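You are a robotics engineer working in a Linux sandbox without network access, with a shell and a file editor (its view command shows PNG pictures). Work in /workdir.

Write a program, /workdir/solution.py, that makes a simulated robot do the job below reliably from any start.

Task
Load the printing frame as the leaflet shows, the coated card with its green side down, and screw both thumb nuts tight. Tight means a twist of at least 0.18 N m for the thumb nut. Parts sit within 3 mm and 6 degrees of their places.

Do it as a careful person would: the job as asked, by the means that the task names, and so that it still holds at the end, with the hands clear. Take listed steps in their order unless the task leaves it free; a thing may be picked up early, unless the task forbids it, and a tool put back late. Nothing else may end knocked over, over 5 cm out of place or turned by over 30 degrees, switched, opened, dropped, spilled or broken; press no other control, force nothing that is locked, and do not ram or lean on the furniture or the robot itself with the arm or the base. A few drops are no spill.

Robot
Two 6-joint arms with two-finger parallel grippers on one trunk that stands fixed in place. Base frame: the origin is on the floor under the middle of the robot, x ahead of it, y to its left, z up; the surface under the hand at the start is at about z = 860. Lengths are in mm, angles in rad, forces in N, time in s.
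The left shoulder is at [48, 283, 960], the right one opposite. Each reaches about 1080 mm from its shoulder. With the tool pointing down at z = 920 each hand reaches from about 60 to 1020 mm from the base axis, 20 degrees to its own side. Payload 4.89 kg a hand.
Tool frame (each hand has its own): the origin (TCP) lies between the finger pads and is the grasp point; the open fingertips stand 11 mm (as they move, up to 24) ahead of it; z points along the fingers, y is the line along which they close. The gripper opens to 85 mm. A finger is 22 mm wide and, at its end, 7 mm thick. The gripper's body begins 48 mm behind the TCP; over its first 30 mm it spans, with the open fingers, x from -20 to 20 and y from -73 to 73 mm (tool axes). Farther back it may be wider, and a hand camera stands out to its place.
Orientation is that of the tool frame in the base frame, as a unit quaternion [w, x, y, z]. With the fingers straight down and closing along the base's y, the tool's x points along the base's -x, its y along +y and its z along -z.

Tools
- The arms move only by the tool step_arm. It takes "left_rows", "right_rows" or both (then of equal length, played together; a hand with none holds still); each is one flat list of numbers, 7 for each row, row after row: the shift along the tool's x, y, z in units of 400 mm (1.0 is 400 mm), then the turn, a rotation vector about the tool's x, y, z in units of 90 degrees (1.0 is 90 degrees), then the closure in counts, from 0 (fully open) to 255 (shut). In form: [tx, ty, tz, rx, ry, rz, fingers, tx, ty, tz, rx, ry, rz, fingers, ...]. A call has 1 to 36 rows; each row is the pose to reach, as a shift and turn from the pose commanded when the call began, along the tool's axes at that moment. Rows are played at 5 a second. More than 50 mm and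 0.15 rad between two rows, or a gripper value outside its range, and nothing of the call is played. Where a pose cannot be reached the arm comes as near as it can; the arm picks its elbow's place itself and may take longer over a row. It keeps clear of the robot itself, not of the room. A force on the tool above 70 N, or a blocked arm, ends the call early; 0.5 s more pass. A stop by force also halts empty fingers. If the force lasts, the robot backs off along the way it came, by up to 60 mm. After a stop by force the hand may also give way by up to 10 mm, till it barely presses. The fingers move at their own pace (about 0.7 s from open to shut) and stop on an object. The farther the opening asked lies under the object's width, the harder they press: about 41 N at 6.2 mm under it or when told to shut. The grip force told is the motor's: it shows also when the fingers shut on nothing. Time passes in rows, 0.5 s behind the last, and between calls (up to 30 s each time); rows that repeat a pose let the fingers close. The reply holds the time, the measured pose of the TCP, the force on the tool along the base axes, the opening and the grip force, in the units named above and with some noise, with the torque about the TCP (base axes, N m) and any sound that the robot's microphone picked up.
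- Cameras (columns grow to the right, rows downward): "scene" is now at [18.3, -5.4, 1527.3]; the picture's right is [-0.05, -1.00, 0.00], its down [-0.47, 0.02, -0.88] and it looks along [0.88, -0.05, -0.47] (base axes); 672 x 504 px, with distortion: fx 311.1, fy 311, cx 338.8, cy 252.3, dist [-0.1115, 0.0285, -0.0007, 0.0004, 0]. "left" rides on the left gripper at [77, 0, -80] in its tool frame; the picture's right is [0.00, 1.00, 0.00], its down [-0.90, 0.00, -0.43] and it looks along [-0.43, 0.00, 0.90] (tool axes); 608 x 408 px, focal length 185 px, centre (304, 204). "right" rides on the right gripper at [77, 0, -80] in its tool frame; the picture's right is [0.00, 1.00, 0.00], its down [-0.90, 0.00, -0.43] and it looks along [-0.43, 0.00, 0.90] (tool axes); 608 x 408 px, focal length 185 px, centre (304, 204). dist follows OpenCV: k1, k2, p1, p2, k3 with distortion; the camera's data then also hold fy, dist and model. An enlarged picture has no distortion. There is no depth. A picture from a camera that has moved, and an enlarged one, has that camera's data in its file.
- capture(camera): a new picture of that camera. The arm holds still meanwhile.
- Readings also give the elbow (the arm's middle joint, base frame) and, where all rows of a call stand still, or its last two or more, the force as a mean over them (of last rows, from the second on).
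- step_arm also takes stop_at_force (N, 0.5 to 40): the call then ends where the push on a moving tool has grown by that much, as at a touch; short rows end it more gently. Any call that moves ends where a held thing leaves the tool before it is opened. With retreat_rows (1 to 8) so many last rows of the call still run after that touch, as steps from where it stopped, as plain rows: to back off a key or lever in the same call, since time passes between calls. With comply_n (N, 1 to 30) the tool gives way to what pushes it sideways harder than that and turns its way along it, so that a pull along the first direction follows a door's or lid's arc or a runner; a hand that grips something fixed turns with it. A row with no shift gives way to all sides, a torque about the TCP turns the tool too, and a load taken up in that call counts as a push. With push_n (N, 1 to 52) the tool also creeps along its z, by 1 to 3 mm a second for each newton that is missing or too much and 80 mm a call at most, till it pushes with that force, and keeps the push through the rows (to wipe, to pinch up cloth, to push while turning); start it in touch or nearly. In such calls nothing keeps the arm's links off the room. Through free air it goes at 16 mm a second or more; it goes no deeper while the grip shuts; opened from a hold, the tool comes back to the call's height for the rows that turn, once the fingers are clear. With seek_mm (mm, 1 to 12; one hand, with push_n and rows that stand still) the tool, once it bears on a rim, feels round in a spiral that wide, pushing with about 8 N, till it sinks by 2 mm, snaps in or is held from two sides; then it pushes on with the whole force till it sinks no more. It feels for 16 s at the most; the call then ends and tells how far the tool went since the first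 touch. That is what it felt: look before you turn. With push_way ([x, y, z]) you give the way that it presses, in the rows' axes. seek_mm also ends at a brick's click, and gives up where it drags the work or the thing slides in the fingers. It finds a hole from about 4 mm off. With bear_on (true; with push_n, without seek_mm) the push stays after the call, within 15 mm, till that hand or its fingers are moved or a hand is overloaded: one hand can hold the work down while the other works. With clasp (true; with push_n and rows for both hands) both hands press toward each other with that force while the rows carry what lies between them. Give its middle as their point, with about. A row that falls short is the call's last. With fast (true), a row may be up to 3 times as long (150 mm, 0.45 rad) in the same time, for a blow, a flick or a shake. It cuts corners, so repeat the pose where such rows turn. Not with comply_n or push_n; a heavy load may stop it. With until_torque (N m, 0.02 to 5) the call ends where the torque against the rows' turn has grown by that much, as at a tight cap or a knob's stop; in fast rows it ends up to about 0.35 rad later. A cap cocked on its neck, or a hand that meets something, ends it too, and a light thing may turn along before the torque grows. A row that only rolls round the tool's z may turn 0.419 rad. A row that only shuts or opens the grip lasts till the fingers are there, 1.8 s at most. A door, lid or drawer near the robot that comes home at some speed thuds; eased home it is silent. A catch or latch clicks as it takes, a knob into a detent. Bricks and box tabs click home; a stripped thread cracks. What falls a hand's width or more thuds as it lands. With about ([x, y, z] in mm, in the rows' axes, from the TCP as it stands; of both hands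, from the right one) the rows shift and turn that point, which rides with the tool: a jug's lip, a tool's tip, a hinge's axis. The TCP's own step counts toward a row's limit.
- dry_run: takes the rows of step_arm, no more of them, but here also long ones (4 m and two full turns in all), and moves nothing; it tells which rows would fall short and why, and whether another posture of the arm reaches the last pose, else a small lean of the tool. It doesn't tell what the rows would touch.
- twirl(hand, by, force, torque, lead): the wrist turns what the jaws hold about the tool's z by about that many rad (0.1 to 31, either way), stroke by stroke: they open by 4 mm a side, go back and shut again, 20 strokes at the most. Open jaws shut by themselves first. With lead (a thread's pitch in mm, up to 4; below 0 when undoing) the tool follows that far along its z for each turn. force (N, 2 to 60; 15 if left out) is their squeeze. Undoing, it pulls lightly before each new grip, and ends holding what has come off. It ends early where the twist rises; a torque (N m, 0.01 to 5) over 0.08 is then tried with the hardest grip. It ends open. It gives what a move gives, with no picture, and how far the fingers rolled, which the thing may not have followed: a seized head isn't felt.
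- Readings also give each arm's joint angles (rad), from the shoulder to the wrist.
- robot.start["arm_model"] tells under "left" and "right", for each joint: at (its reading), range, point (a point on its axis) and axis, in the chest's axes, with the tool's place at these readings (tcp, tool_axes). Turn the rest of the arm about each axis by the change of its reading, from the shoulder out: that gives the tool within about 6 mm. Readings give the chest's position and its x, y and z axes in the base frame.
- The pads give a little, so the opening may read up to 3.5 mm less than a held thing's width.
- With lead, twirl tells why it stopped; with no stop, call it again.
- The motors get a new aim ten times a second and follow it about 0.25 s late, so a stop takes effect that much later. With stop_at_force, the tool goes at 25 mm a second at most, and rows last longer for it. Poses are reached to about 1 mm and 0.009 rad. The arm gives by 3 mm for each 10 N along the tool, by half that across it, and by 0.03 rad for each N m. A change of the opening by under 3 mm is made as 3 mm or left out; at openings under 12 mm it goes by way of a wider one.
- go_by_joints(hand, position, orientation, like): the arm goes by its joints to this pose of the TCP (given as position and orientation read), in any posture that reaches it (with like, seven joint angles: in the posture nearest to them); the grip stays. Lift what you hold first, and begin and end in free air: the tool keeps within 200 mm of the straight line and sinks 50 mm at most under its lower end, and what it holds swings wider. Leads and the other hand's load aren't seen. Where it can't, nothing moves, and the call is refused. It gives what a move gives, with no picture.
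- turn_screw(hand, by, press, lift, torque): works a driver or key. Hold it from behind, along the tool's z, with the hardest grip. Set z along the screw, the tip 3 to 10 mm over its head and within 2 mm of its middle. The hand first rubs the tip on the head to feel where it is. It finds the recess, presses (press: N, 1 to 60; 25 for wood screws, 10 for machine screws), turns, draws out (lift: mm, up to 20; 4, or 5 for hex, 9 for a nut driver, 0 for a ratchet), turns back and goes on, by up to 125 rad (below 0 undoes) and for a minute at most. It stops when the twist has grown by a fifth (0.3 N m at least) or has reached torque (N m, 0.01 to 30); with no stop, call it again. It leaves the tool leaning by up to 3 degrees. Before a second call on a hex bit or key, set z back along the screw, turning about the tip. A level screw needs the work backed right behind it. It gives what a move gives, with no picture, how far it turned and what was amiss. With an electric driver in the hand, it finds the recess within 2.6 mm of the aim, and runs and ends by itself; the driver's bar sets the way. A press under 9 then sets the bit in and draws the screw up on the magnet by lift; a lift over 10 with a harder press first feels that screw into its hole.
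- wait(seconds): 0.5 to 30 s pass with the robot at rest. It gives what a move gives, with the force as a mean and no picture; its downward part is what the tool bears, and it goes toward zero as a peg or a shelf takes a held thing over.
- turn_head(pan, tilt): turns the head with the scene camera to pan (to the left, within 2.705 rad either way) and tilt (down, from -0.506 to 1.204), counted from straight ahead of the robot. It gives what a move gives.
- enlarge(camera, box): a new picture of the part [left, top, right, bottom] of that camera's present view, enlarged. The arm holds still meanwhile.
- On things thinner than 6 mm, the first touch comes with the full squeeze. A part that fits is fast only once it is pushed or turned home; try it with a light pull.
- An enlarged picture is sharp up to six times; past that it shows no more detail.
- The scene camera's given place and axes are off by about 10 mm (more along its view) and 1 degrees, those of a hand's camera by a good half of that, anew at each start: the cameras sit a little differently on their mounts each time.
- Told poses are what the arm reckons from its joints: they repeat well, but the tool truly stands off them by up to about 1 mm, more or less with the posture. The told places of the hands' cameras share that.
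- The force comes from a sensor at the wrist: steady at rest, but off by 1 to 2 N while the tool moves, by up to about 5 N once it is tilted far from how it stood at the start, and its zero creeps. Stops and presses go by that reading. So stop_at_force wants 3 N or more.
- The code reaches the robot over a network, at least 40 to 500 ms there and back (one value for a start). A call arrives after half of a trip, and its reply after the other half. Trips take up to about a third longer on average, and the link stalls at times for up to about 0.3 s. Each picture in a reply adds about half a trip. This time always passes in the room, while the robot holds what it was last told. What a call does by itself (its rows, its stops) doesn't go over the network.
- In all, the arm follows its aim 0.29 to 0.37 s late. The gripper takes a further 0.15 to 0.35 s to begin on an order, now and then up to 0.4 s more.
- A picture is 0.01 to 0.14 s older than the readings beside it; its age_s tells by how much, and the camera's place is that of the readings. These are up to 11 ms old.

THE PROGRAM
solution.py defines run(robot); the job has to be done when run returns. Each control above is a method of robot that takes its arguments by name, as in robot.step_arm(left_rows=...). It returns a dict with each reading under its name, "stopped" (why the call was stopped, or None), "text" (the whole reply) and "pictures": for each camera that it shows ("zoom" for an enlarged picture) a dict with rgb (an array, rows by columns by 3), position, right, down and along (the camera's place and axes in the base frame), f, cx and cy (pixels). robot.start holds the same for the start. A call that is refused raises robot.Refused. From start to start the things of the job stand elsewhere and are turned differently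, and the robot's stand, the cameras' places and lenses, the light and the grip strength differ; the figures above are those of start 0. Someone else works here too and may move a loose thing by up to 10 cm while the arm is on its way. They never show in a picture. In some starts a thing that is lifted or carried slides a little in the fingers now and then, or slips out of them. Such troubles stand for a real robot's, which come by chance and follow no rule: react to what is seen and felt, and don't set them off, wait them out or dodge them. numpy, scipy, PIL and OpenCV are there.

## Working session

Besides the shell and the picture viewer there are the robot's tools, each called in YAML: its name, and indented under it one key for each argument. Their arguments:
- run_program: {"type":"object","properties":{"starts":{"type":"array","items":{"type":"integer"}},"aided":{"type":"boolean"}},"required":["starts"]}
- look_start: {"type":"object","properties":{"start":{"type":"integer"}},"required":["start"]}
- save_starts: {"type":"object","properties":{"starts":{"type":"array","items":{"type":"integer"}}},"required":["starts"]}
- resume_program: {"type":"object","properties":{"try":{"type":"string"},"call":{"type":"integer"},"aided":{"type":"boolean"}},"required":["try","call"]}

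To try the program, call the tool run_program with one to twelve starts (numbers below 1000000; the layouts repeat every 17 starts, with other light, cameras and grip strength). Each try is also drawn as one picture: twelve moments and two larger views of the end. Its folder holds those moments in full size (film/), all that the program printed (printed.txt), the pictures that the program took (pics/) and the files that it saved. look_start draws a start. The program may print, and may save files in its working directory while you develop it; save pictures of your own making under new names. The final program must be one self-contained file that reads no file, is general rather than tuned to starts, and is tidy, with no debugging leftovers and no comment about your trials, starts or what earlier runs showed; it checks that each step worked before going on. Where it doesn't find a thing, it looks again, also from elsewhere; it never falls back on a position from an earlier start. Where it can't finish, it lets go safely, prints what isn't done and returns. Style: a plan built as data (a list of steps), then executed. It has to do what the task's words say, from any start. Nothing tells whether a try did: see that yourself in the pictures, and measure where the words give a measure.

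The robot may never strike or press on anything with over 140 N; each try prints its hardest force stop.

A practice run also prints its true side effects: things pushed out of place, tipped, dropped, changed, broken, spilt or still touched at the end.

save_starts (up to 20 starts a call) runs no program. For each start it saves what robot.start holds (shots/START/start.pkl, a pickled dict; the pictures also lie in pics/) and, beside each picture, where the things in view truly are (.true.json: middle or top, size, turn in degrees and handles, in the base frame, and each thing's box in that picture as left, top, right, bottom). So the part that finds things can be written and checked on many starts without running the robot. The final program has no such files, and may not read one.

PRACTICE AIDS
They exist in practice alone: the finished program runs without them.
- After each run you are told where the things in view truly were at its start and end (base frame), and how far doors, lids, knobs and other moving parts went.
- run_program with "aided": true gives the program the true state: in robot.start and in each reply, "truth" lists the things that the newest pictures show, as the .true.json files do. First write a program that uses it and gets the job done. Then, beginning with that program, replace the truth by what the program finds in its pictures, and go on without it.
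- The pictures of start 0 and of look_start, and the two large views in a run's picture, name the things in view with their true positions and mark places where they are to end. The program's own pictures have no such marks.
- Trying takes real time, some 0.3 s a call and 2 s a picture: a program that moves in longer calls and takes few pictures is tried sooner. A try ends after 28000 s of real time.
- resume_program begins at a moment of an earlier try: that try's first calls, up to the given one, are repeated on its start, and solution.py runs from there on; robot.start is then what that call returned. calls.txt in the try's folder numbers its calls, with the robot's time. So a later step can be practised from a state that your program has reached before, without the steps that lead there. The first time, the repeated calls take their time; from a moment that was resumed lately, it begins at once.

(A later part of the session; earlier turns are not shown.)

run_program:
  starts: [2,11]
  aided: true

```text
start 2: the program ran to its end; ended at 318 s after 181 calls; force stops 0; side effects: none; picture: runs/014_start2/film.png
truly, at the start (base frame, mm): glass pane middle [885.0, 325.0, 879.0], turned -90.0 degrees; fern negative middle [780.0, 210.0, 879.0], turned -90.0 degrees; coated card middle [780.0, 325.0, 879.0], turned -90.0 degrees; felt pad middle [780.0, -185.0, 879.0], turned -90.0 degrees; pressure back middle [780.0, -65.0, 881.0], turned -90.0 degrees; pressure bar middle [890.0, -90.0, 880.0], turned -90.0 degrees; thumb nut middle [701.0, -111.0, 868.0], turned -162.0 degrees; thumb nut middle [959.0, -90.0, 868.0], turned -37.0 degrees; paint rag middle [806.0, -358.0, 861.0], its own corners [[886.0, -430.0, 861.0], [878.0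, -282.0, 863.0], [731.0, -288.0, 863.0], [739.0, -435.0, 862.0]], 100% lying open; yellow t-shirt middle [792.0, 520.0, 892.0], its own corners (two of the hem, then the upper outer ends) [[736.0, 482.0, 861.0], [776.0, 503.0, 861.0], [872.0, 472.0, 865.0], [753.0, 611.0, 861.0]], the middle of its top edge [868.0, 567.0, 869.0], 23% lying open; printing frame parts board middle [830.0, 70.0, 869.0], turned -90.0 degrees
truly, at the end (base frame, mm): glass pane middle [875.0, 81.0, 873.0], turned -90.0 degrees; fern negative middle [875.0, 80.0, 876.0], turned -90.0 degrees; coated card middle [875.0, 80.0, 878.0], turned -89.0 degrees; felt pad middle [875.0, 80.0, 881.0], turned -89.0 degrees; pressure back middle [875.0, 80.0, 886.0], turned -89.0 degrees; pressure bar middle [876.0, 79.0, 891.0], turned -90.0 degrees; thumb nut middle [701.0, -111.0, 868.0], turned -162.0 degrees; thumb nut middle [959.0, -90.0, 868.0], turned -37.0 degrees; blue fern tea towel middle [611.0, -614.0, 880.0], its own corners [[495.0, -701.0, 863.0], [639.0, -659.0, 861.0], [740.0, -583.0, 874.0], [545.0, -580.0, 861.0]], 30% lying open; yellow t-shirt middle [792.0, 520.0, 892.0], its own corners (two of the hem, then the upper outer ends) [[736.0, 482.0, 861.0], [776.0, 503.0, 861.0], [872.0, 472.0, 865.0], [753.0, 611.0, 861.0]], the middle of its top edge [868.0, 567.0, 869.0], 23% lying open
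truly, parts that move: painting bench top left drawer slides from 0 (shut) to 601 (open) mm: 0 at the start, 0 to 0 on the way, 0 at the end; ultrasonic run key slides from 0 (shut) to 4 (open) mm: -0 at the start, -0 to -0 on the way, -0 at the end; painting bench top right drawer slides from 0 (shut) to 601 (open) mm: 0 at the start, 0 to 0 on the way, 0 at the end; painting bench bottom right drawer slides from 0 (shut) to 601 (open) mm: 0 at the start, 0 to 0 on the way, 0 at the end; painting bench bottom left drawer slides from 0 (shut) to 601 (open) mm: 0 at the start, 0 to 0 on the way, 0 at the end
MOVED cal coated card airbrush colour cup [930.0, 460.0, 876.0] [930.0, 520.0, 876.0] 90.0 0
MOVED cal coated card airbrush colour cup [930.0, 520.0, 876.0] [930.0, 460.0, 876.0] 90.0 0
MOVED cal coated card airbrush colour cup [930.0, 460.0, 876.0] [930.0, 520.0, 876.0] 90.0 0
MOVED cal coated card airbrush colour cup [930.0, 520.0, 876.0] [930.0, 460.0, 876.0] 90.0 0
MOVED cal coated card airbrush colour cup [930.0, 460.0, 876.0] [930.0, 520.0, 876.0] 90.0 0
MOVED cal coated card airbrush colour cup [930.0, 520.0, 876.0] [930.0, 460.0, 876.0] 90.0 0
MOVED cal coated card airbrush colour cup [930.0, 460.0, 876.0] [930.0, 520.0, 876.0] 90.0 0
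MOVED look glass pane airbrush colour cup [930.0, 520.0, 876.0] [930.0, 460.0, 876.0] 90.0 0
MOVED look glass pane airbrush colour cup [930.0, 460.0, 876.0] [930.0, 520.0, 876.0] 90.0 0
MOVED grip glass pane airbrush colour cup [930.0, 520.0, 876.0] [930.0, 460.0, 876.0] 90.0 0
MOVED grip glass pane airbrush colour cup [930.0, 460.0, 876.0] [930.0, 520.0, 876.0] 90.0 0
MOVED lift glass pane airbrush colour cup [930.0, 520.0, 876.0] [930.0, 460.0, 876.0] 90.0 0
MOVED lift glass pane airbrush colour cup [930.0, 460.0, 876.0] [930.0, 520.0, 876.0] 90.0 0
MOVED look fern negative airbrush colour cup [930.0, 520.0, 876.0] [930.0, 460.0, 876.0] 90.0 0
MOVED grip fern negative airbrush colour cup [930.0, 460.0, 876.0] [930.0, 520.0, 876.0] 90.0 0
MOVED lift fern negative airbrush colour cup [930.0, 520.0, 876.0] [930.0, 460.0, 876.0] 90.0 0
MOVED look coated card airbrush colour cup [930.0, 460.0, 876.0] [930.0, 520.0, 876.0] 90.0 0
MOVED grip coated card airbrush colour cup [930.0, 520.0, 876.0] [930.0, 460.0, 876.0] 90.0 0
MOVED grip coated card airbrush colour cup [930.0, 460.0, 876.0] [930.0, 520.0, 876.0] 90.0 0
MOVED lift coated card airbrush colour cup [930.0, 520.0, 876.0] [930.0, 460.0, 876.0] 90.0 0
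MOVED lift coated card airbrush colour cup [930.0, 460.0, 876.0] [930.0, 520.0, 876.0] 90.0 0
SLID over coated card [-0.6  1.  -1.9] {'name': 'coated card', 'centre': [874.0, 81.0, 920.0], 'size': [84.0, 56.0, 3.0], 'yaw': -90.0, 'tilt': 179, 'foot_top_z': [919.0, 922.0]} 56.1 17.5
SLID near coated card [-0.8  1.2 -1.8] {'name': 'coated card', 'centre': [874.0, 81.0, 896.0], 'size': [84.0, 56.0, 3.0], 'yaw': -90.0, 'tilt': 180, 'foot_top_z': [895.0, 898.0]} 56.1 18.0
done 318.0

start 11: the program ran to its end; ended at 205 s after 119 calls; force stops 0; side effects: none; picture: runs/014_start11/film.png
truly, at the start (base frame, mm): glass pane middle [885.0, 225.0, 879.0], turned -90.0 degrees; fern negative middle [780.0, 110.0, 879.0], turned -90.0 degrees; coated card middle [780.0, 225.0, 879.0], turned -90.0 degrees; felt pad middle [780.0, -285.0, 879.0], turned -90.0 degrees; pressure back middle [780.0, -165.0, 881.0], turned -90.0 degrees; pressure bar middle [890.0, -190.0, 880.0], turned -90.0 degrees; thumb nut middle [703.0, -271.0, 871.0], turned 112.0 degrees; thumb nut middle [717.0, -360.0, 873.0], turned -1.0 degrees
truly, at the end (base frame, mm): glass pane middle [874.0, -20.0, 873.0], turned -90.0 degrees; fern negative middle [874.0, -19.0, 876.0], turned -90.0 degrees; coated card middle [874.0, -17.0, 883.0], turned -90.0 degrees; felt pad middle [780.0, -285.0, 879.0], turned -90.0 degrees; pressure back middle [780.0, -165.0, 881.0], turned -90.0 degrees; pressure bar middle [890.0, -190.0, 880.0], turned -90.0 degrees; thumb nut middle [703.0, -271.0, 871.0], turned 114.0 degrees; thumb nut middle [717.0, -360.0, 873.0], turned -1.0 degrees; printing frame middle [874.0, -19.0, 887.0], turned -90.0 degrees; printing frame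 parts board middle [830.0, -30.0, 869.0], turned -90.0 degrees; printing frame leaflet middle [1105.0, -25.0, 993.0], turned -83.0 degrees; painting bench top left drawer middle [827.0, 130.0, 730.0], slid to 0.0 (shut 0.0, open 601.0); rinsing jar middle [1040.0, -320.0, 910.0], turned 90.0 degrees; painting bench bottom left drawer middle [827.0, 130.0, 612.0], slid to 0.0 (shut 0.0, open 601.0); painting bench top right drawer middle [827.0, -330.0, 730.0], slid to 0.0 (shut 0.0, open 601.0); airbrush colour cup middle [930.0, 360.0, 876.0], turned 90.0 degrees
truly, parts that move: painting bench top left drawer slides from 0 (shut) to 601 (open) mm: 0 at the start, 0 to 0 on the way, 0 at the end; painting bench bottom left drawer slides from 0 (shut) to 601 (open) mm: 0 at the start, 0 to 0 on the way, 0 at the end; painting bench top right drawer slides from 0 (shut) to 601 (open) mm: 0 at the start, 0 to 0 on the way, 0 at the end; painting bench bottom right drawer slides from 0 (shut) to 601 (open) mm: 0 at the start, 0 to 0 on the way, 0 at the end
ed card airbrush colour cup [930.0, 420.0, 876.0] [930.0, 360.0, 876.0] 90.0 0
MOVED cal coated card airbrush colour cup [930.0, 360.0, 876.0] [930.0, 420.0, 876.0] 90.0 0
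MOVED cal coated card airbrush colour cup [930.0, 420.0, 876.0] [930.0, 360.0, 876.0] 90.0 0
MOVED cal coated card airbrush colour cup [930.0, 360.0, 876.0] [930.0, 420.0, 876.0] 90.0 0
MOVED look glass pane airbrush colour cup [930.0, 420.0, 876.0] [930.0, 360.0, 876.0] 90.0 0
MOVED look glass pane airbrush colour cup [930.0, 360.0, 876.0] [930.0, 420.0, 876.0] 90.0 0
MOVED grip glass pane airbrush colour cup [930.0, 420.0, 876.0] [930.0, 360.0, 876.0] 90.0 0
MOVED grip glass pane airbrush colour cup [930.0, 360.0, 876.0] [930.0, 420.0, 876.0] 90.0 0
MOVED lift glass pane airbrush colour cup [930.0, 420.0, 876.0] [930.0, 360.0, 876.0] 90.0 0
MOVED lift glass pane airbrush colour cup [930.0, 360.0, 876.0] [930.0, 420.0, 876.0] 90.0 0
MOVED over glass pane airbrush colour cup [930.0, 420.0, 876.0] [930.0, 360.0, 876.0] 90.0 0
MOVED look fern negative airbrush colour cup [930.0, 360.0, 876.0] [930.0, 420.0, 876.0] 90.0 0
MOVED grip fern negative airbrush colour cup [930.0, 420.0, 876.0] [930.0, 360.0, 876.0] 90.0 0
MOVED grip fern negative airbrush colour cup [930.0, 360.0, 876.0] [930.0, 420.0, 876.0] 90.0 0
MOVED lift fern negative airbrush colour cup [930.0, 420.0, 876.0] [930.0, 360.0, 876.0] 90.0 0
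MOVED lift fern negative airbrush colour cup [930.0, 360.0, 876.0] [930.0, 420.0, 876.0] 90.0 0
MOVED over fern negative airbrush colour cup [930.0, 420.0, 876.0] [930.0, 360.0, 876.0] 90.0 0
MOVED look coated card airbrush colour cup [930.0, 360.0, 876.0] [930.0, 420.0, 876.0] 90.0 0
MOVED grip coated card airbrush colour cup [930.0, 420.0, 876.0] [930.0, 360.0, 876.0] 90.0 0
MOVED grip coated card airbrush colour cup [930.0, 360.0, 876.0] [930.0, 420.0, 876.0] 90.0 0
MOVED lift coated card airbrush colour cup [930.0, 420.0, 876.0] [930.0, 360.0, 876.0] 90.0 0
MOVED lift coated card airbrush colour cup [930.0, 360.0, 876.0] [930.0, 420.0, 876.0] 90.0 0
SLID ho2 coated card [ 1.3 -0.1 -1.7] {'name': 'coated card', 'centre': [563.0, -1.0, 998.0], 'size': [84.0, 56.0, 3.0], 'yaw': -100.0, 'tilt': 90, 'foot_top_z': [956.0, 1040.0]} 56.1 20.8
MOVED over coated card airbrush colour cup [930.0, 420.0, 876.0] [930.0, 360.0, 876.0] 90.0 0
BADPLACE coated card {'name': 'coated card', 'centre': [874.0, -17.0, 883.0], 'size': [84.0, 56.0, 3.0], 'yaw': -90.0, 'tilt': 174, 'foot_top_z': [877.0, 889.0]}
```

```bash
cd /workdir; ls; ls dev runs
```

```text
dev
pics
runs
shots
solution.py
start0
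dev:
collect.py
k1.py
kin.py
lib0.py
meas.py
mont.py
p1_base.py
p2_arm.py
t1.py
t2.py
t3.py
t4.py
t5.py
t6.py
t7.py

runs:
002_start0
003_start4
004_start11
004_start15
004_start3
005_start4
006_start4
007_start4
008_start4
009_start4
010_start4
011_start4
012_start4
013_start4
014_start11
014_start2
```

```bash
cd /workdir; cat dev/p1_base.py dev/p2_arm.py
```

```text
"""Load the printing frame and screw its two thumb nuts tight.

Lengths are in mm and angles in degrees unless a name says otherwise.  A pose is a 4 x 4 matrix.
A flat part has x across it, y along it and z out of its upper face; a nut has z out of its head.
"""
from dataclasses import dataclass
from itertools import product

import cv2
import numpy as np
from scipy import ndimage
from scipy.optimize import least_squares
from scipy.spatial.transform import Rotation

X, Y, Z = np.eye(3)


class Trouble(Exception):
    """A step did not work out."""


# ---------------------------------------------------------------- geometry

def unit(v):
    return np.asarray(v, float) / np.linalg.norm(v, axis=-1, keepdims=True)


def pose(position=(0, 0, 0), axes=np.eye(3)):
    result = np.eye(4)
    result[:3, :3], result[:3, 3] = axes, position
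    return result


def shift(x=0.0, y=0.0, z=0.0):
    return pose((x, y, z))


def spin(rotation_vector):
    return pose(axes=cv2.Rodrigues(np.array(rotation_vector, float))[0])


def turn(axis, degrees):
    return spin(np.asarray(axis) * np.radians(degrees))


def inverse(a):
    return pose(-a[:3, :3].T @ a[:3, 3], a[:3, :3].T)


def apply(a, points):
    return np.asarray(points, float) @ a[:3, :3].T + a[:3, 3]


def rotation_vector(a):
    return Rotation.from_matrix(a[:3, :3]).as_rotvec()


def nudged(a, change):
    """The pose a, shifted by change[:3] and turned by change[3:] (rad) in its own axes."""
    return a @ pose(change[:3]) @ spin(change[3:])


def gap(a, b):
    """Distance and angle between two poses."""
    between = inverse(a) @ b
    return np.linalg.norm(between[:3, 3]), np.degrees(np.linalg.norm(rotation_vector(between)))


def angle(u, v):
    return np.degrees(np.arccos(np.clip(unit(u) @ unit(v), -1, 1)))


def yaw_of(a):
    return np.degrees(np.arctan2(-a[0, 1], a[1, 1]))


def upright(position, axis):
    """The pose at a position whose z is swung the shortest way onto an axis."""
    side = np.cross(Z, axis)
    swing = turn(unit(side) if np.linalg.norm(side) > 1e-9 else X, angle(Z, axis))
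    return pose(position) @ swing


def pointing_down(yaw, lean=0.0):
    """Tool axes.  A positive lean swings the fingers toward the camera's side, raising the camera."""
    return turn(Z, yaw) @ turn(Y, 180 + lean)


# ---------------------------------------------------------------- arms

UPPER_ARM, FOREARM, WRIST_LINK, HAND_LENGTH, ARM_OFFSET = 425.0, 392.2, 99.7, 242.1, 133.3
FULL_OPENING = 85.3
SQUEEZE = 3.5


def fingertip_lead(opening):
    """How far the fingertips stand ahead of the tool's origin."""
    return np.sqrt(57.5 ** 2 - (opening / 2 - 5.5) ** 2) - 33.0


def swing_and_roll(tool):
    """Split tool axes into a swing away from straight down and a yaw about the vertical."""
    swing = upright((0, 0, 0), -tool[:3, 2])
    return rotation_vector(swing), yaw_of(inverse(swing) @ tool)


def poses_between(start, end, extra_roll, step, step_angle):
    (swing0, roll0), (swing1, roll1) = swing_and_roll(start), swing_and_roll(end)
    roll = (roll1 - roll0 + 180) % 360 - 180 + extra_roll
    sweep = np.degrees(np.linalg.norm(swing1 - swing0))
    travel = end[:3, 3] - start[:3, 3]
    sweep = np.hypot(sweep, roll) + 0.4 * min(sweep, abs(roll))
    count = int(np.ceil(max(np.linalg.norm(travel) / step, sweep / step_angle, 1)))
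    return [pose(start[:3, 3] + travel * t) @ spin(swing0 + (swing1 - swing0) * t)
            @ pointing_down(roll0 + roll * t) for t in np.arange(1, count + 1) / count]


class Arm:
    """One arm with its gripper: reach, paths and readings."""

    def __init__(self, robot, name, readings):
        self.robot, self.name, self.readings = robot, name, readings
        self.side = 1 if name == "left" else -1
        self.shoulder = np.add(robot.start["arm_model"][name]["point"][0], readings["chest position"])
        self.opening = FULL_OPENING

    @property
    def tool(self):
        w, x, y, z = self.readings[f"{self.name}_orientation"]
        return pose(self.readings[f"{self.name}_position"], Rotation.from_quat([x, y, z, w]).as_matrix())

    @property
    def width(self):
        return self.readings[f"{self.name}_width"]

    @property
    def force(self):
        return np.array(self.readings[f"{self.name}_wrist_force"])

    def holds(self, width):
        return abs(self.width - width) < 2.5 and self.readings[f"{self.name}_grasp_force"] > 3

    def heading(self, point):
        """The direction from the shoulder to a point."""
        dx, dy = (np.asarray(point) - self.shoulder)[:2]
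        return np.degrees(np.arctan2(dy, dx))

    def posture(self, tool):
        """Reach to spare (mm), the wrist's bend and its roll at a tool pose."""
        wrist = tool[:3, 3] - HAND_LENGTH * tool[:3, 2] - self.shoulder
        radius = max(np.hypot(wrist[0], wrist[1]), ARM_OFFSET)
        pan = np.arctan2(wrist[1], wrist[0]) + self.side * np.arcsin(ARM_OFFSET / radius)
        inward = self.side * np.array([np.sin(pan), -np.cos(pan), 0.0])
        link = self.side * unit(np.cross(inward, tool[:3, 2]))
        stretch = np.linalg.norm(wrist - WRIST_LINK * link - ARM_OFFSET * inward)
        roll = np.degrees(np.arctan2(link @ tool[:3, 1], -link @ tool[:3, 0]))
        return min(UPPER_ARM + FOREARM - stretch, stretch - 200), angle(inward, tool[:3, 2]), roll

    def reaches(self, *tools, spare=10.0):
        return all(reach > spare and 20 < bend < 155 and abs(roll) < 163
                   for reach, bend, roll in map(self.posture, tools))

    def path(self, start, end, step, step_angle):
        """Poses along a straight line, rolling whichever way the wrist allows."""
        for extra_roll in (0, -360, 360):
            poses = poses_between(start, end, extra_roll, step, step_angle)
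            reach, bend, roll = np.array([self.posture(p) for p in [start] + poses]).T
            if reach[1:].min() > 1 and bend.min() > 10 and np.abs(roll[1:]).max() < 171 \
                    and np.abs(np.diff(roll)).max() < 45:
                return poses
        raise Trouble(f"the {self.name} arm has no way to {end[:3, 3].round()}")

    def play(self, rows, **options):
        """Play (pose, opening) rows.  Returns why the arm stopped early, or None."""
        origin = self.tool
        while rows:
            numbers = []
            for tool, opening in rows[:36]:
                change = inverse(origin) @ tool
                swing = rotation_vector(change)
                if numbers and np.linalg.norm(swing) > 2.8:
                    break
                closure = np.clip(255 * (1 - opening / FULL_OPENING), 0, 255)
                numbers += [*(change[:3, 3] / 400), *(swing / (np.pi / 2)), closure]
            origin, self.opening = rows[len(numbers) // 7 - 1]
            rows = rows[len(numbers) // 7:]
            reply = self.robot.step_arm(**{f"{self.name}_rows": [float(n) for n in numbers]}, **options)
            self.readings.update(reply)
            if reply["stopped"]:
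                return reply["stopped"]
        return None

    def move(self, *targets, step=40.0, step_angle=8.0, opening=None, **options):
        """Go through the targets in straight lines.  Returns why the arm stopped early, or None."""
        poses = [self.tool]
        for target in targets:
            poses += self.path(poses[-1], target, step, step_angle)
        opening = self.opening if opening is None else opening
        return self.play([(p, opening) for p in poses[1:] + poses[-1:]], **options)

    def go(self, *targets, within=3.0, **options):
        """Move through free air and make sure of arriving."""
        stopped = self.move(*targets, **options)
        for _ in range(3):
            distance, degrees = gap(self.tool, targets[-1])
            if stopped or distance > 12 or (distance < within and degrees < 1.0):
                break
            stopped = self.move(targets[-1])
        if stopped or gap(self.tool, targets[-1])[0] > 3 + within:
            raise Trouble(f"the {self.name} hand did not arrive: {stopped}")

    def feel(self, target, force=4.0, step=2.0):
        """Creep toward a target.  Returns whether something was touched on the way."""
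        return self.move(target, step=step, step_angle=2.0, stop_at_force=force) is not None

    def travel(self, target, height, **options):
        """Rise to a height, cross over and come down onto the target."""
        def raised(tool):
            lift = max(height - tool[2, 3], 0)
            back = -unit((tool[:3, 3] - self.shoulder) * (1, 1, 0))
            for retreat in range(0, 200, 10):
                if self.reaches(pose(lift * Z + retreat * back) @ tool, spare=4):
                    return pose(lift * Z + retreat * back) @ tool
            return shift(z=lift) @ tool
        self.go(raised(self.tool), raised(target), target, **options)

    def fingers(self, opening):
        self.play([(self.tool, opening)])

    def park(self):
        self.travel(shift(430, 390 * self.side, 1120) @ pointing_down(0), 1000, opening=FULL_OPENING, within=10)
```

```bash
cd /workdir; cat dev/collect.py; cat dev/mont.py
```

```text
import pickle
LOG=[]
def shot(robot,arm,tag,pts,zoom=True):
    cam=arm if isinstance(arm,str) else arm.name
    p=robot.capture(camera=cam)['pictures'][cam] if cam=='scene' else None
    if p is None:
        C=arm.tool@arm.mount; f,cx,cy,W,H=184.7,304,204,608,408
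    else:
        C=pose(p['position'],np.array([p['right'],p['down'],p['along']]).T); f,cx,cy,W,H=p['f'],p['cx'],p['cy'],672,504
    q=apply(inverse(C),pts); uv=q[:,:2]/q[:,2:]*f+[cx,cy]
    lo,hi=uv.min(0),uv.max(0); c=(lo+hi)/2; hw=max((hi[0]-lo[0])/2,(hi[1]-lo[1])/2*W/H,W/14); hw=min(hw,W/2); h=np.array([hw,hw*H/W])
    c=np.clip(c,h,[W,H]-h)
    r=robot.enlarge(camera=cam,box=[int(round(x)) for x in (*(c-h),*(c+h))])
    p=dict(r['pictures']['zoom']); p['rgb']=cv2.imencode('.png',p['rgb'])[1]
    LOG.append(dict(tag=tag,cam=cam,pic=p,truth=r.get('truth'),tool=None if cam=='scene' else arm.tool,width=None if cam=='scene' else arm.width))
    watch(r,tag)
    return r
KNOWN={}
def watch(r,tag):
    nuts=[]
    for t in r.get('truth') or []:
        if t['name']=='thumb nut': nuts.append(t)
        elif 'size' in t or 'frame' in t['name']:
            o=KNOWN.get(t['name'])
            if o and t['name'] not in tag and np.linalg.norm(np.subtract(o['centre'],t['centre']))>3: print('MOVED',tag,t['name'],o['centre'],t['centre'],t.get('yaw'),t.get('tilt'))
            KNOWN[t['name']]=t
    for t in nuts:
        L=KNOWN.setdefault('nuts',[])
        if not any(np.linalg.norm(np.subtract(o['centre'],t['centre']))<3 for o in L):
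            if len(L)>=2: print('NUTMOVED',tag,t['centre'],t['yaw'],t['tilt'])
            L.append(t)
def tp(name):
    t=KNOWN[name]; return pose(t['centre'])@turn(Z,(t['yaw']+180)%180-90)
def cube(T,hx,hy,hz=8): return apply(T,list(product((-hx,hx),(-hy,hy),(-hz,hz))))
def grasp(sign,lean,w,t,off=0):
    return shift(0,off,-t/2-1-0.04*abs(lean))@pointing_down(90*sign,lean)@shift(z=-fingertip_lead(w))
def run(robot):
    try: work(robot)
    except Trouble as e: print('TROUBLE',e)
    finally: pickle.dump(LOG,open('log.pkl','wb'))
def work(robot):
    rd=dict(robot.start); L,R=Arm(robot,'left',rd),Arm(robot,'right',rd)
    for a in (L,R):
        p=robot.start['pictures'][a.name]; a.mount=inverse(a.tool)@pose(p['position'],np.array([p['right'],p['down'],p['along']]).T)
        a.park()
    robot.turn_head(pan=0,tilt=0.66)
    shot(robot,'scene','scene all',cube(shift(780,0,870),220,520))
    shot(robot,'scene','scene l',cube(shift(800,220,870),170,260))
    shot(robot,'scene','scene r',cube(shift(800,-220,870),170,260))
    for a,name in ((L,'coated card'),(R,'felt pad')):
        a.travel(shift(760,170*a.side,1060)@pointing_down(0,-15),1000)
        shot(robot,a,'survey',cube(shift(800,170*a.side,870),150,260))
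        for yaw,lean in ((-90,15),(0,-25),(0,15),(90,15)):
            P=tp(name)
            T=pose(P[:3,3])@shift(z=70)@pointing_down(yaw,lean)
            while not a.reaches(T): T=shift(-10)@T
            a.go(T); shot(robot,a,'cal '+name,cube(P,42,56))
        if a is R:
            for n in KNOWN['nuts'][:2]:
                P=pose(n['centre'])
                for yaw,lean in ((0,-12),(-90,15)):
                    T=P@shift(-10,0,70)@pointing_down(yaw+a.heading(n['centre'])*(yaw==0),lean)
                    while not a.reaches(T): T=shift(-10,-4)@T
                    a.go(T); shot(robot,a,'nutlook',cube(P,30,30))
        a.park()
    for name,a,w,l,t,seat in (('glass pane',L,56,84,3,873.5),('fern negative',L,56,84,2,876),('coated card',L,56,84,3,878.5),('felt pad',R,56,84,3,881.5),('pressure back',R,56,84,6,886),('pressure bar',R,20,134,4,891)):
      for attempt in range(2):
        F=tp('printing frame'); F[2,3]=886
        def leanfor(a,lo=0): return next(x for x in range(lo,45,3) if a.reaches(shift(z=38)@F@grasp(a.side,x,w,t)))
        card=name=='coated card'
        if card: a=L
        G=grasp(-1,25,w,t,-28) if card else grasp(a.side,leanfor(a),w,t)
        for k in range(3):
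            P=tp(name); T=shift(z=55)@P@G
            while not a.reaches(T): T=shift(-10)@T
            a.travel(T,960,opening=FULL_OPENING)
            shot(robot,a,'look '+name,cube(P,w/2+12,l/2+12))
            if gap(P,tp(name))[0]<3: break
            print('MOVED on the way',name,P[:3,3],KNOWN[name])
        P[2,3]=KNOWN[name]['foot_top_z'][0]+t/2
        a.go(shift(z=14)@P@G,opening=w+12,within=.5); a.feel(P@G,step=4); a.fingers(w-SQUEEZE)
        hold=inverse(a.tool)@P
        shot(robot,a,'grip '+name,cube(P,w/2+12,l/2+12))
        if gap(P,tp(name))[0]>3 or not a.holds(w): print('MISS',name,P[:3,3],KNOWN[name],a.width); a.fingers(w+12); a.go(shift(z=30)@a.tool); continue
        def check(tag,a):
            shot(robot,a,tag+' '+name,cube(a.tool@hold,w/2+20,l/2+24))
            d=np.subtract(KNOWN[name]['centre'],(a.tool@hold)[:3,3])
            if np.linalg.norm(d)>2 or not a.holds(w): print('SLID',tag,name,d.round(1),KNOWN[name],a.width,rd[a.name+'_grasp_force']); return False
            return True
        try:
            a.go(shift(z=38)@a.tool,step=20); check('lift',a)
            if card:
                H=shift(560,0,1000)@turn(X,-90)
                L.travel(H@inverse(hold),980,step=30); check('ho',L)
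                C=L.tool@hold@turn(X,180); G2=grasp(-1,leanfor(R,25),w,t); C=C@turn(Z,180)
                R.travel(shift(y=-55)@C@G2,1000); shot(robot,R,'holook '+name,cube(C,w/2+12,l/2+12))
                R.go(shift(y=-14)@C@G2,opening=w+12,within=.5); R.feel(C@G2,step=4); R.fingers(w-SQUEEZE)
                L.fingers(w+12); L.go(shift(0,50,20)@L.tool); L.park()
                a=R; hold=inverse(R.tool)@C; check('ho2',R)
            a.travel(shift(z=36)@F@inverse(hold),940,step=30)
            check('over',a)
            F=tp('printing frame'); F[2,3]=886
            a.go(shift(z=12 if w>30 else 27)@F@inverse(hold),step=15,within=.4)
            check('near',a)
            hit=a.feel(shift(z=seat-886-1)@F@inverse(hold)); a.move(shift(z=.7)@a.tool); a.fingers(w+8)
            a.go(shift(z=32)@a.tool,step=20); a.fingers(FULL_OPENING)
            shot(robot,a,'placed '+name,cube(F,52,76))
            k=KNOWN[name]
            if abs(k['centre'][2]-seat)>1.2 or k['tilt']%179>1: print('BADPLACE',name,k); return
        except Trouble as e:
            print('T',name,e); shot(robot,a,'lost '+name,cube(a.tool,120,120)); print(KNOWN[name]); a.park(); continue
        break
    R.park(); print('done',rd['time'])
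import sys
from PIL import Image, ImageDraw
out=sys.argv[1]; cols=int(sys.argv[2]); fs=sys.argv[3:]
ims=[Image.open(f).convert('RGB') for f in fs]
w=max(i.width for i in ims); h=max(i.height for i in ims)
rows=(len(ims)+cols-1)//cols
M=Image.new('RGB',(w*cols,h*rows))
for k,(i,f) in enumerate(zip(ims,fs)):
    ImageDraw.Draw(i).text((3,3),f[-28:],fill=(255,255,0))
    M.paste(i,((k%cols)*w,(k//cols)*h))
if M.width>1900: M=M.resize((1900,int(M.height*1900/M.width)),Image.LANCZOS)
M.save(out)
```

```bash
cd /workdir; python3 - <<'E'
s=open('dev/collect.py').read()
s=s.replace("elif 'size' in t or 'frame' in t['name']:","elif t['name'] in ('glass pane','fern negative','coated card','felt pad','pressure back','pressure bar','printing frame'):")
open('dev/collect.py','w').write(s)
E
cat dev/p1_base.py dev/p2_arm.py dev/collect.py > solution.py; python3 -c "import ast;ast.parse(open('solution.py').read())"; python3 - <<'E'
import pickle
L=pickle.load(open('/workdir/runs/014_start2/log.pkl','rb'))
print(len(L))
for t in L[0]['truth']: print(t)
print([ (l['tag'],l['cam']) for l in L])
E
```

```text
56
{'name': 'glass pane', 'centre': [885.0, 325.0, 879.0], 'size': [84.0, 56.0, 3.0], 'yaw': -90.0, 'tilt': 0, 'foot_top_z': [878.0, 881.0]}
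{'name': 'fern negative', 'centre': [780.0, 210.0, 879.0], 'size': [84.0, 56.0, 2.0], 'yaw': -90.0, 'tilt': 0, 'foot_top_z': [878.0, 880.0]}
{'name': 'coated card', 'centre': [780.0, 325.0, 879.0], 'size': [84.0, 56.0, 3.0], 'yaw': -90.0, 'tilt': 0, 'foot_top_z': [878.0, 881.0]}
{'name': 'felt pad', 'centre': [780.0, -185.0, 879.0], 'size': [84.0, 56.0, 3.0], 'yaw': -90.0, 'tilt': 0, 'foot_top_z': [878.0, 881.0]}
{'name': 'pressure back', 'centre': [780.0, -65.0, 881.0], 'size': [84.0, 56.0, 6.0], 'yaw': -90.0, 'tilt': 0, 'foot_top_z': [878.0, 884.0]}
{'name': 'pressure bar', 'centre': [890.0, -90.0, 880.0], 'size': [134.0, 20.0, 4.0], 'yaw': -90.0, 'tilt': 0, 'foot_top_z': [878.0, 882.0]}
{'name': 'thumb nut', 'centre': [701.0, -111.0, 868.0], 'size': [26.0, 26.0, 15.0], 'yaw': -162.0, 'tilt': 7, 'foot_top_z': [859.0, 878.0]}
{'name': 'thumb nut', 'centre': [959.0, -90.0, 868.0], 'size': [26.0, 26.0, 15.0], 'yaw': -37.0, 'tilt': 7, 'foot_top_z': [859.0, 878.0]}
{'name': 'blue fern tea towel', 'centre': [611.0, -614.0, 880.0], 'corners': [[495.0, -701.0, 863.0], [571.0, -722.0, 861.0], [740.0, -583.0, 874.0], [605.0, -512.0, 876.0]], 'top_z': 930.0, 'own_corners': [[495.0, -701.0, 863.0], [639.0, -659.0, 861.0], [740.0, -583.0, 874.0], [545.0, -580.0, 861.0]], 'lies_open': 0.3}
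{'name': 'yellow t-shirt', 'centre': [792.0, 520.0, 892.0], 'corners': [[705.0, 476.0, 868.0], [865.0, 464.0, 868.0], [868.0, 567.0, 869.0], [739.0, 619.0, 869.0]], 'top_z': 971.0, 'own_corners': [[736.0, 482.0, 861.0], [776.0, 503.0, 861.0], [872.0, 472.0, 865.0], [753.0, 611.0, 861.0]], 'lies_open': 0.23, 'neck': [868.0, 567.0, 869.0]}
[('scene all', 'scene'), ('scene l', 'scene'), ('scene r', 'scene'), ('survey', 'left'), ('cal coated card', 'left'), ('cal coated card', 'left'), ('cal coated card', 'left'), ('cal coated card', 'left'), ('survey', 'right'), ('cal felt pad', 'right'), ('cal felt pad', 'right'), ('cal felt pad', 'right'), ('cal felt pad', 'right'), ('nutlook', 'right'), ('nutlook', 'right'), ('nutlook', 'right'), ('nutlook', 'right'), ('look glass pane', 'left'), ('grip glass pane', 'left'), ('lift glass pane', 'left'), ('over glass pane', 'left'), ('near glass pane', 'left'), ('placed glass pane', 'left'), ('look fern negative', 'left'), ('grip fern negative', 'left'), ('lift fern negative', 'left'), ('over fern negative', 'left'), ('near fern negative', 'left'), ('placed fern negative', 'left'), ('look coated card', 'left'), ('grip coated card', 'left'), ('lift coated card', 'left'), ('ho coated card', 'left'), ('holook coated card', 'right'), ('ho2 coated card', 'right'), ('over coated card', 'right'), ('near coated card', 'right'), ('placed coated card', 'right'), ('look felt pad', 'right'), ('grip felt pad', 'right'), ('lift felt pad', 'right'), ('over felt pad', 'right'), ('near felt pad', 'right'), ('placed felt pad', 'right'), ('look pressure back', 'right'), ('grip pressure back', 'right'), ('lift pressure back', 'right'), ('over pressure back', 'right'), ('near pressure back', 'right'), ('placed pressure back', 'right'), ('look pressure bar', 'right'),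 ('grip pressure bar', 'right'), ('lift pressure bar', 'right'), ('over pressure bar', 'right'), ('near pressure bar', 'right'), ('placed pressure bar', 'right')]
```

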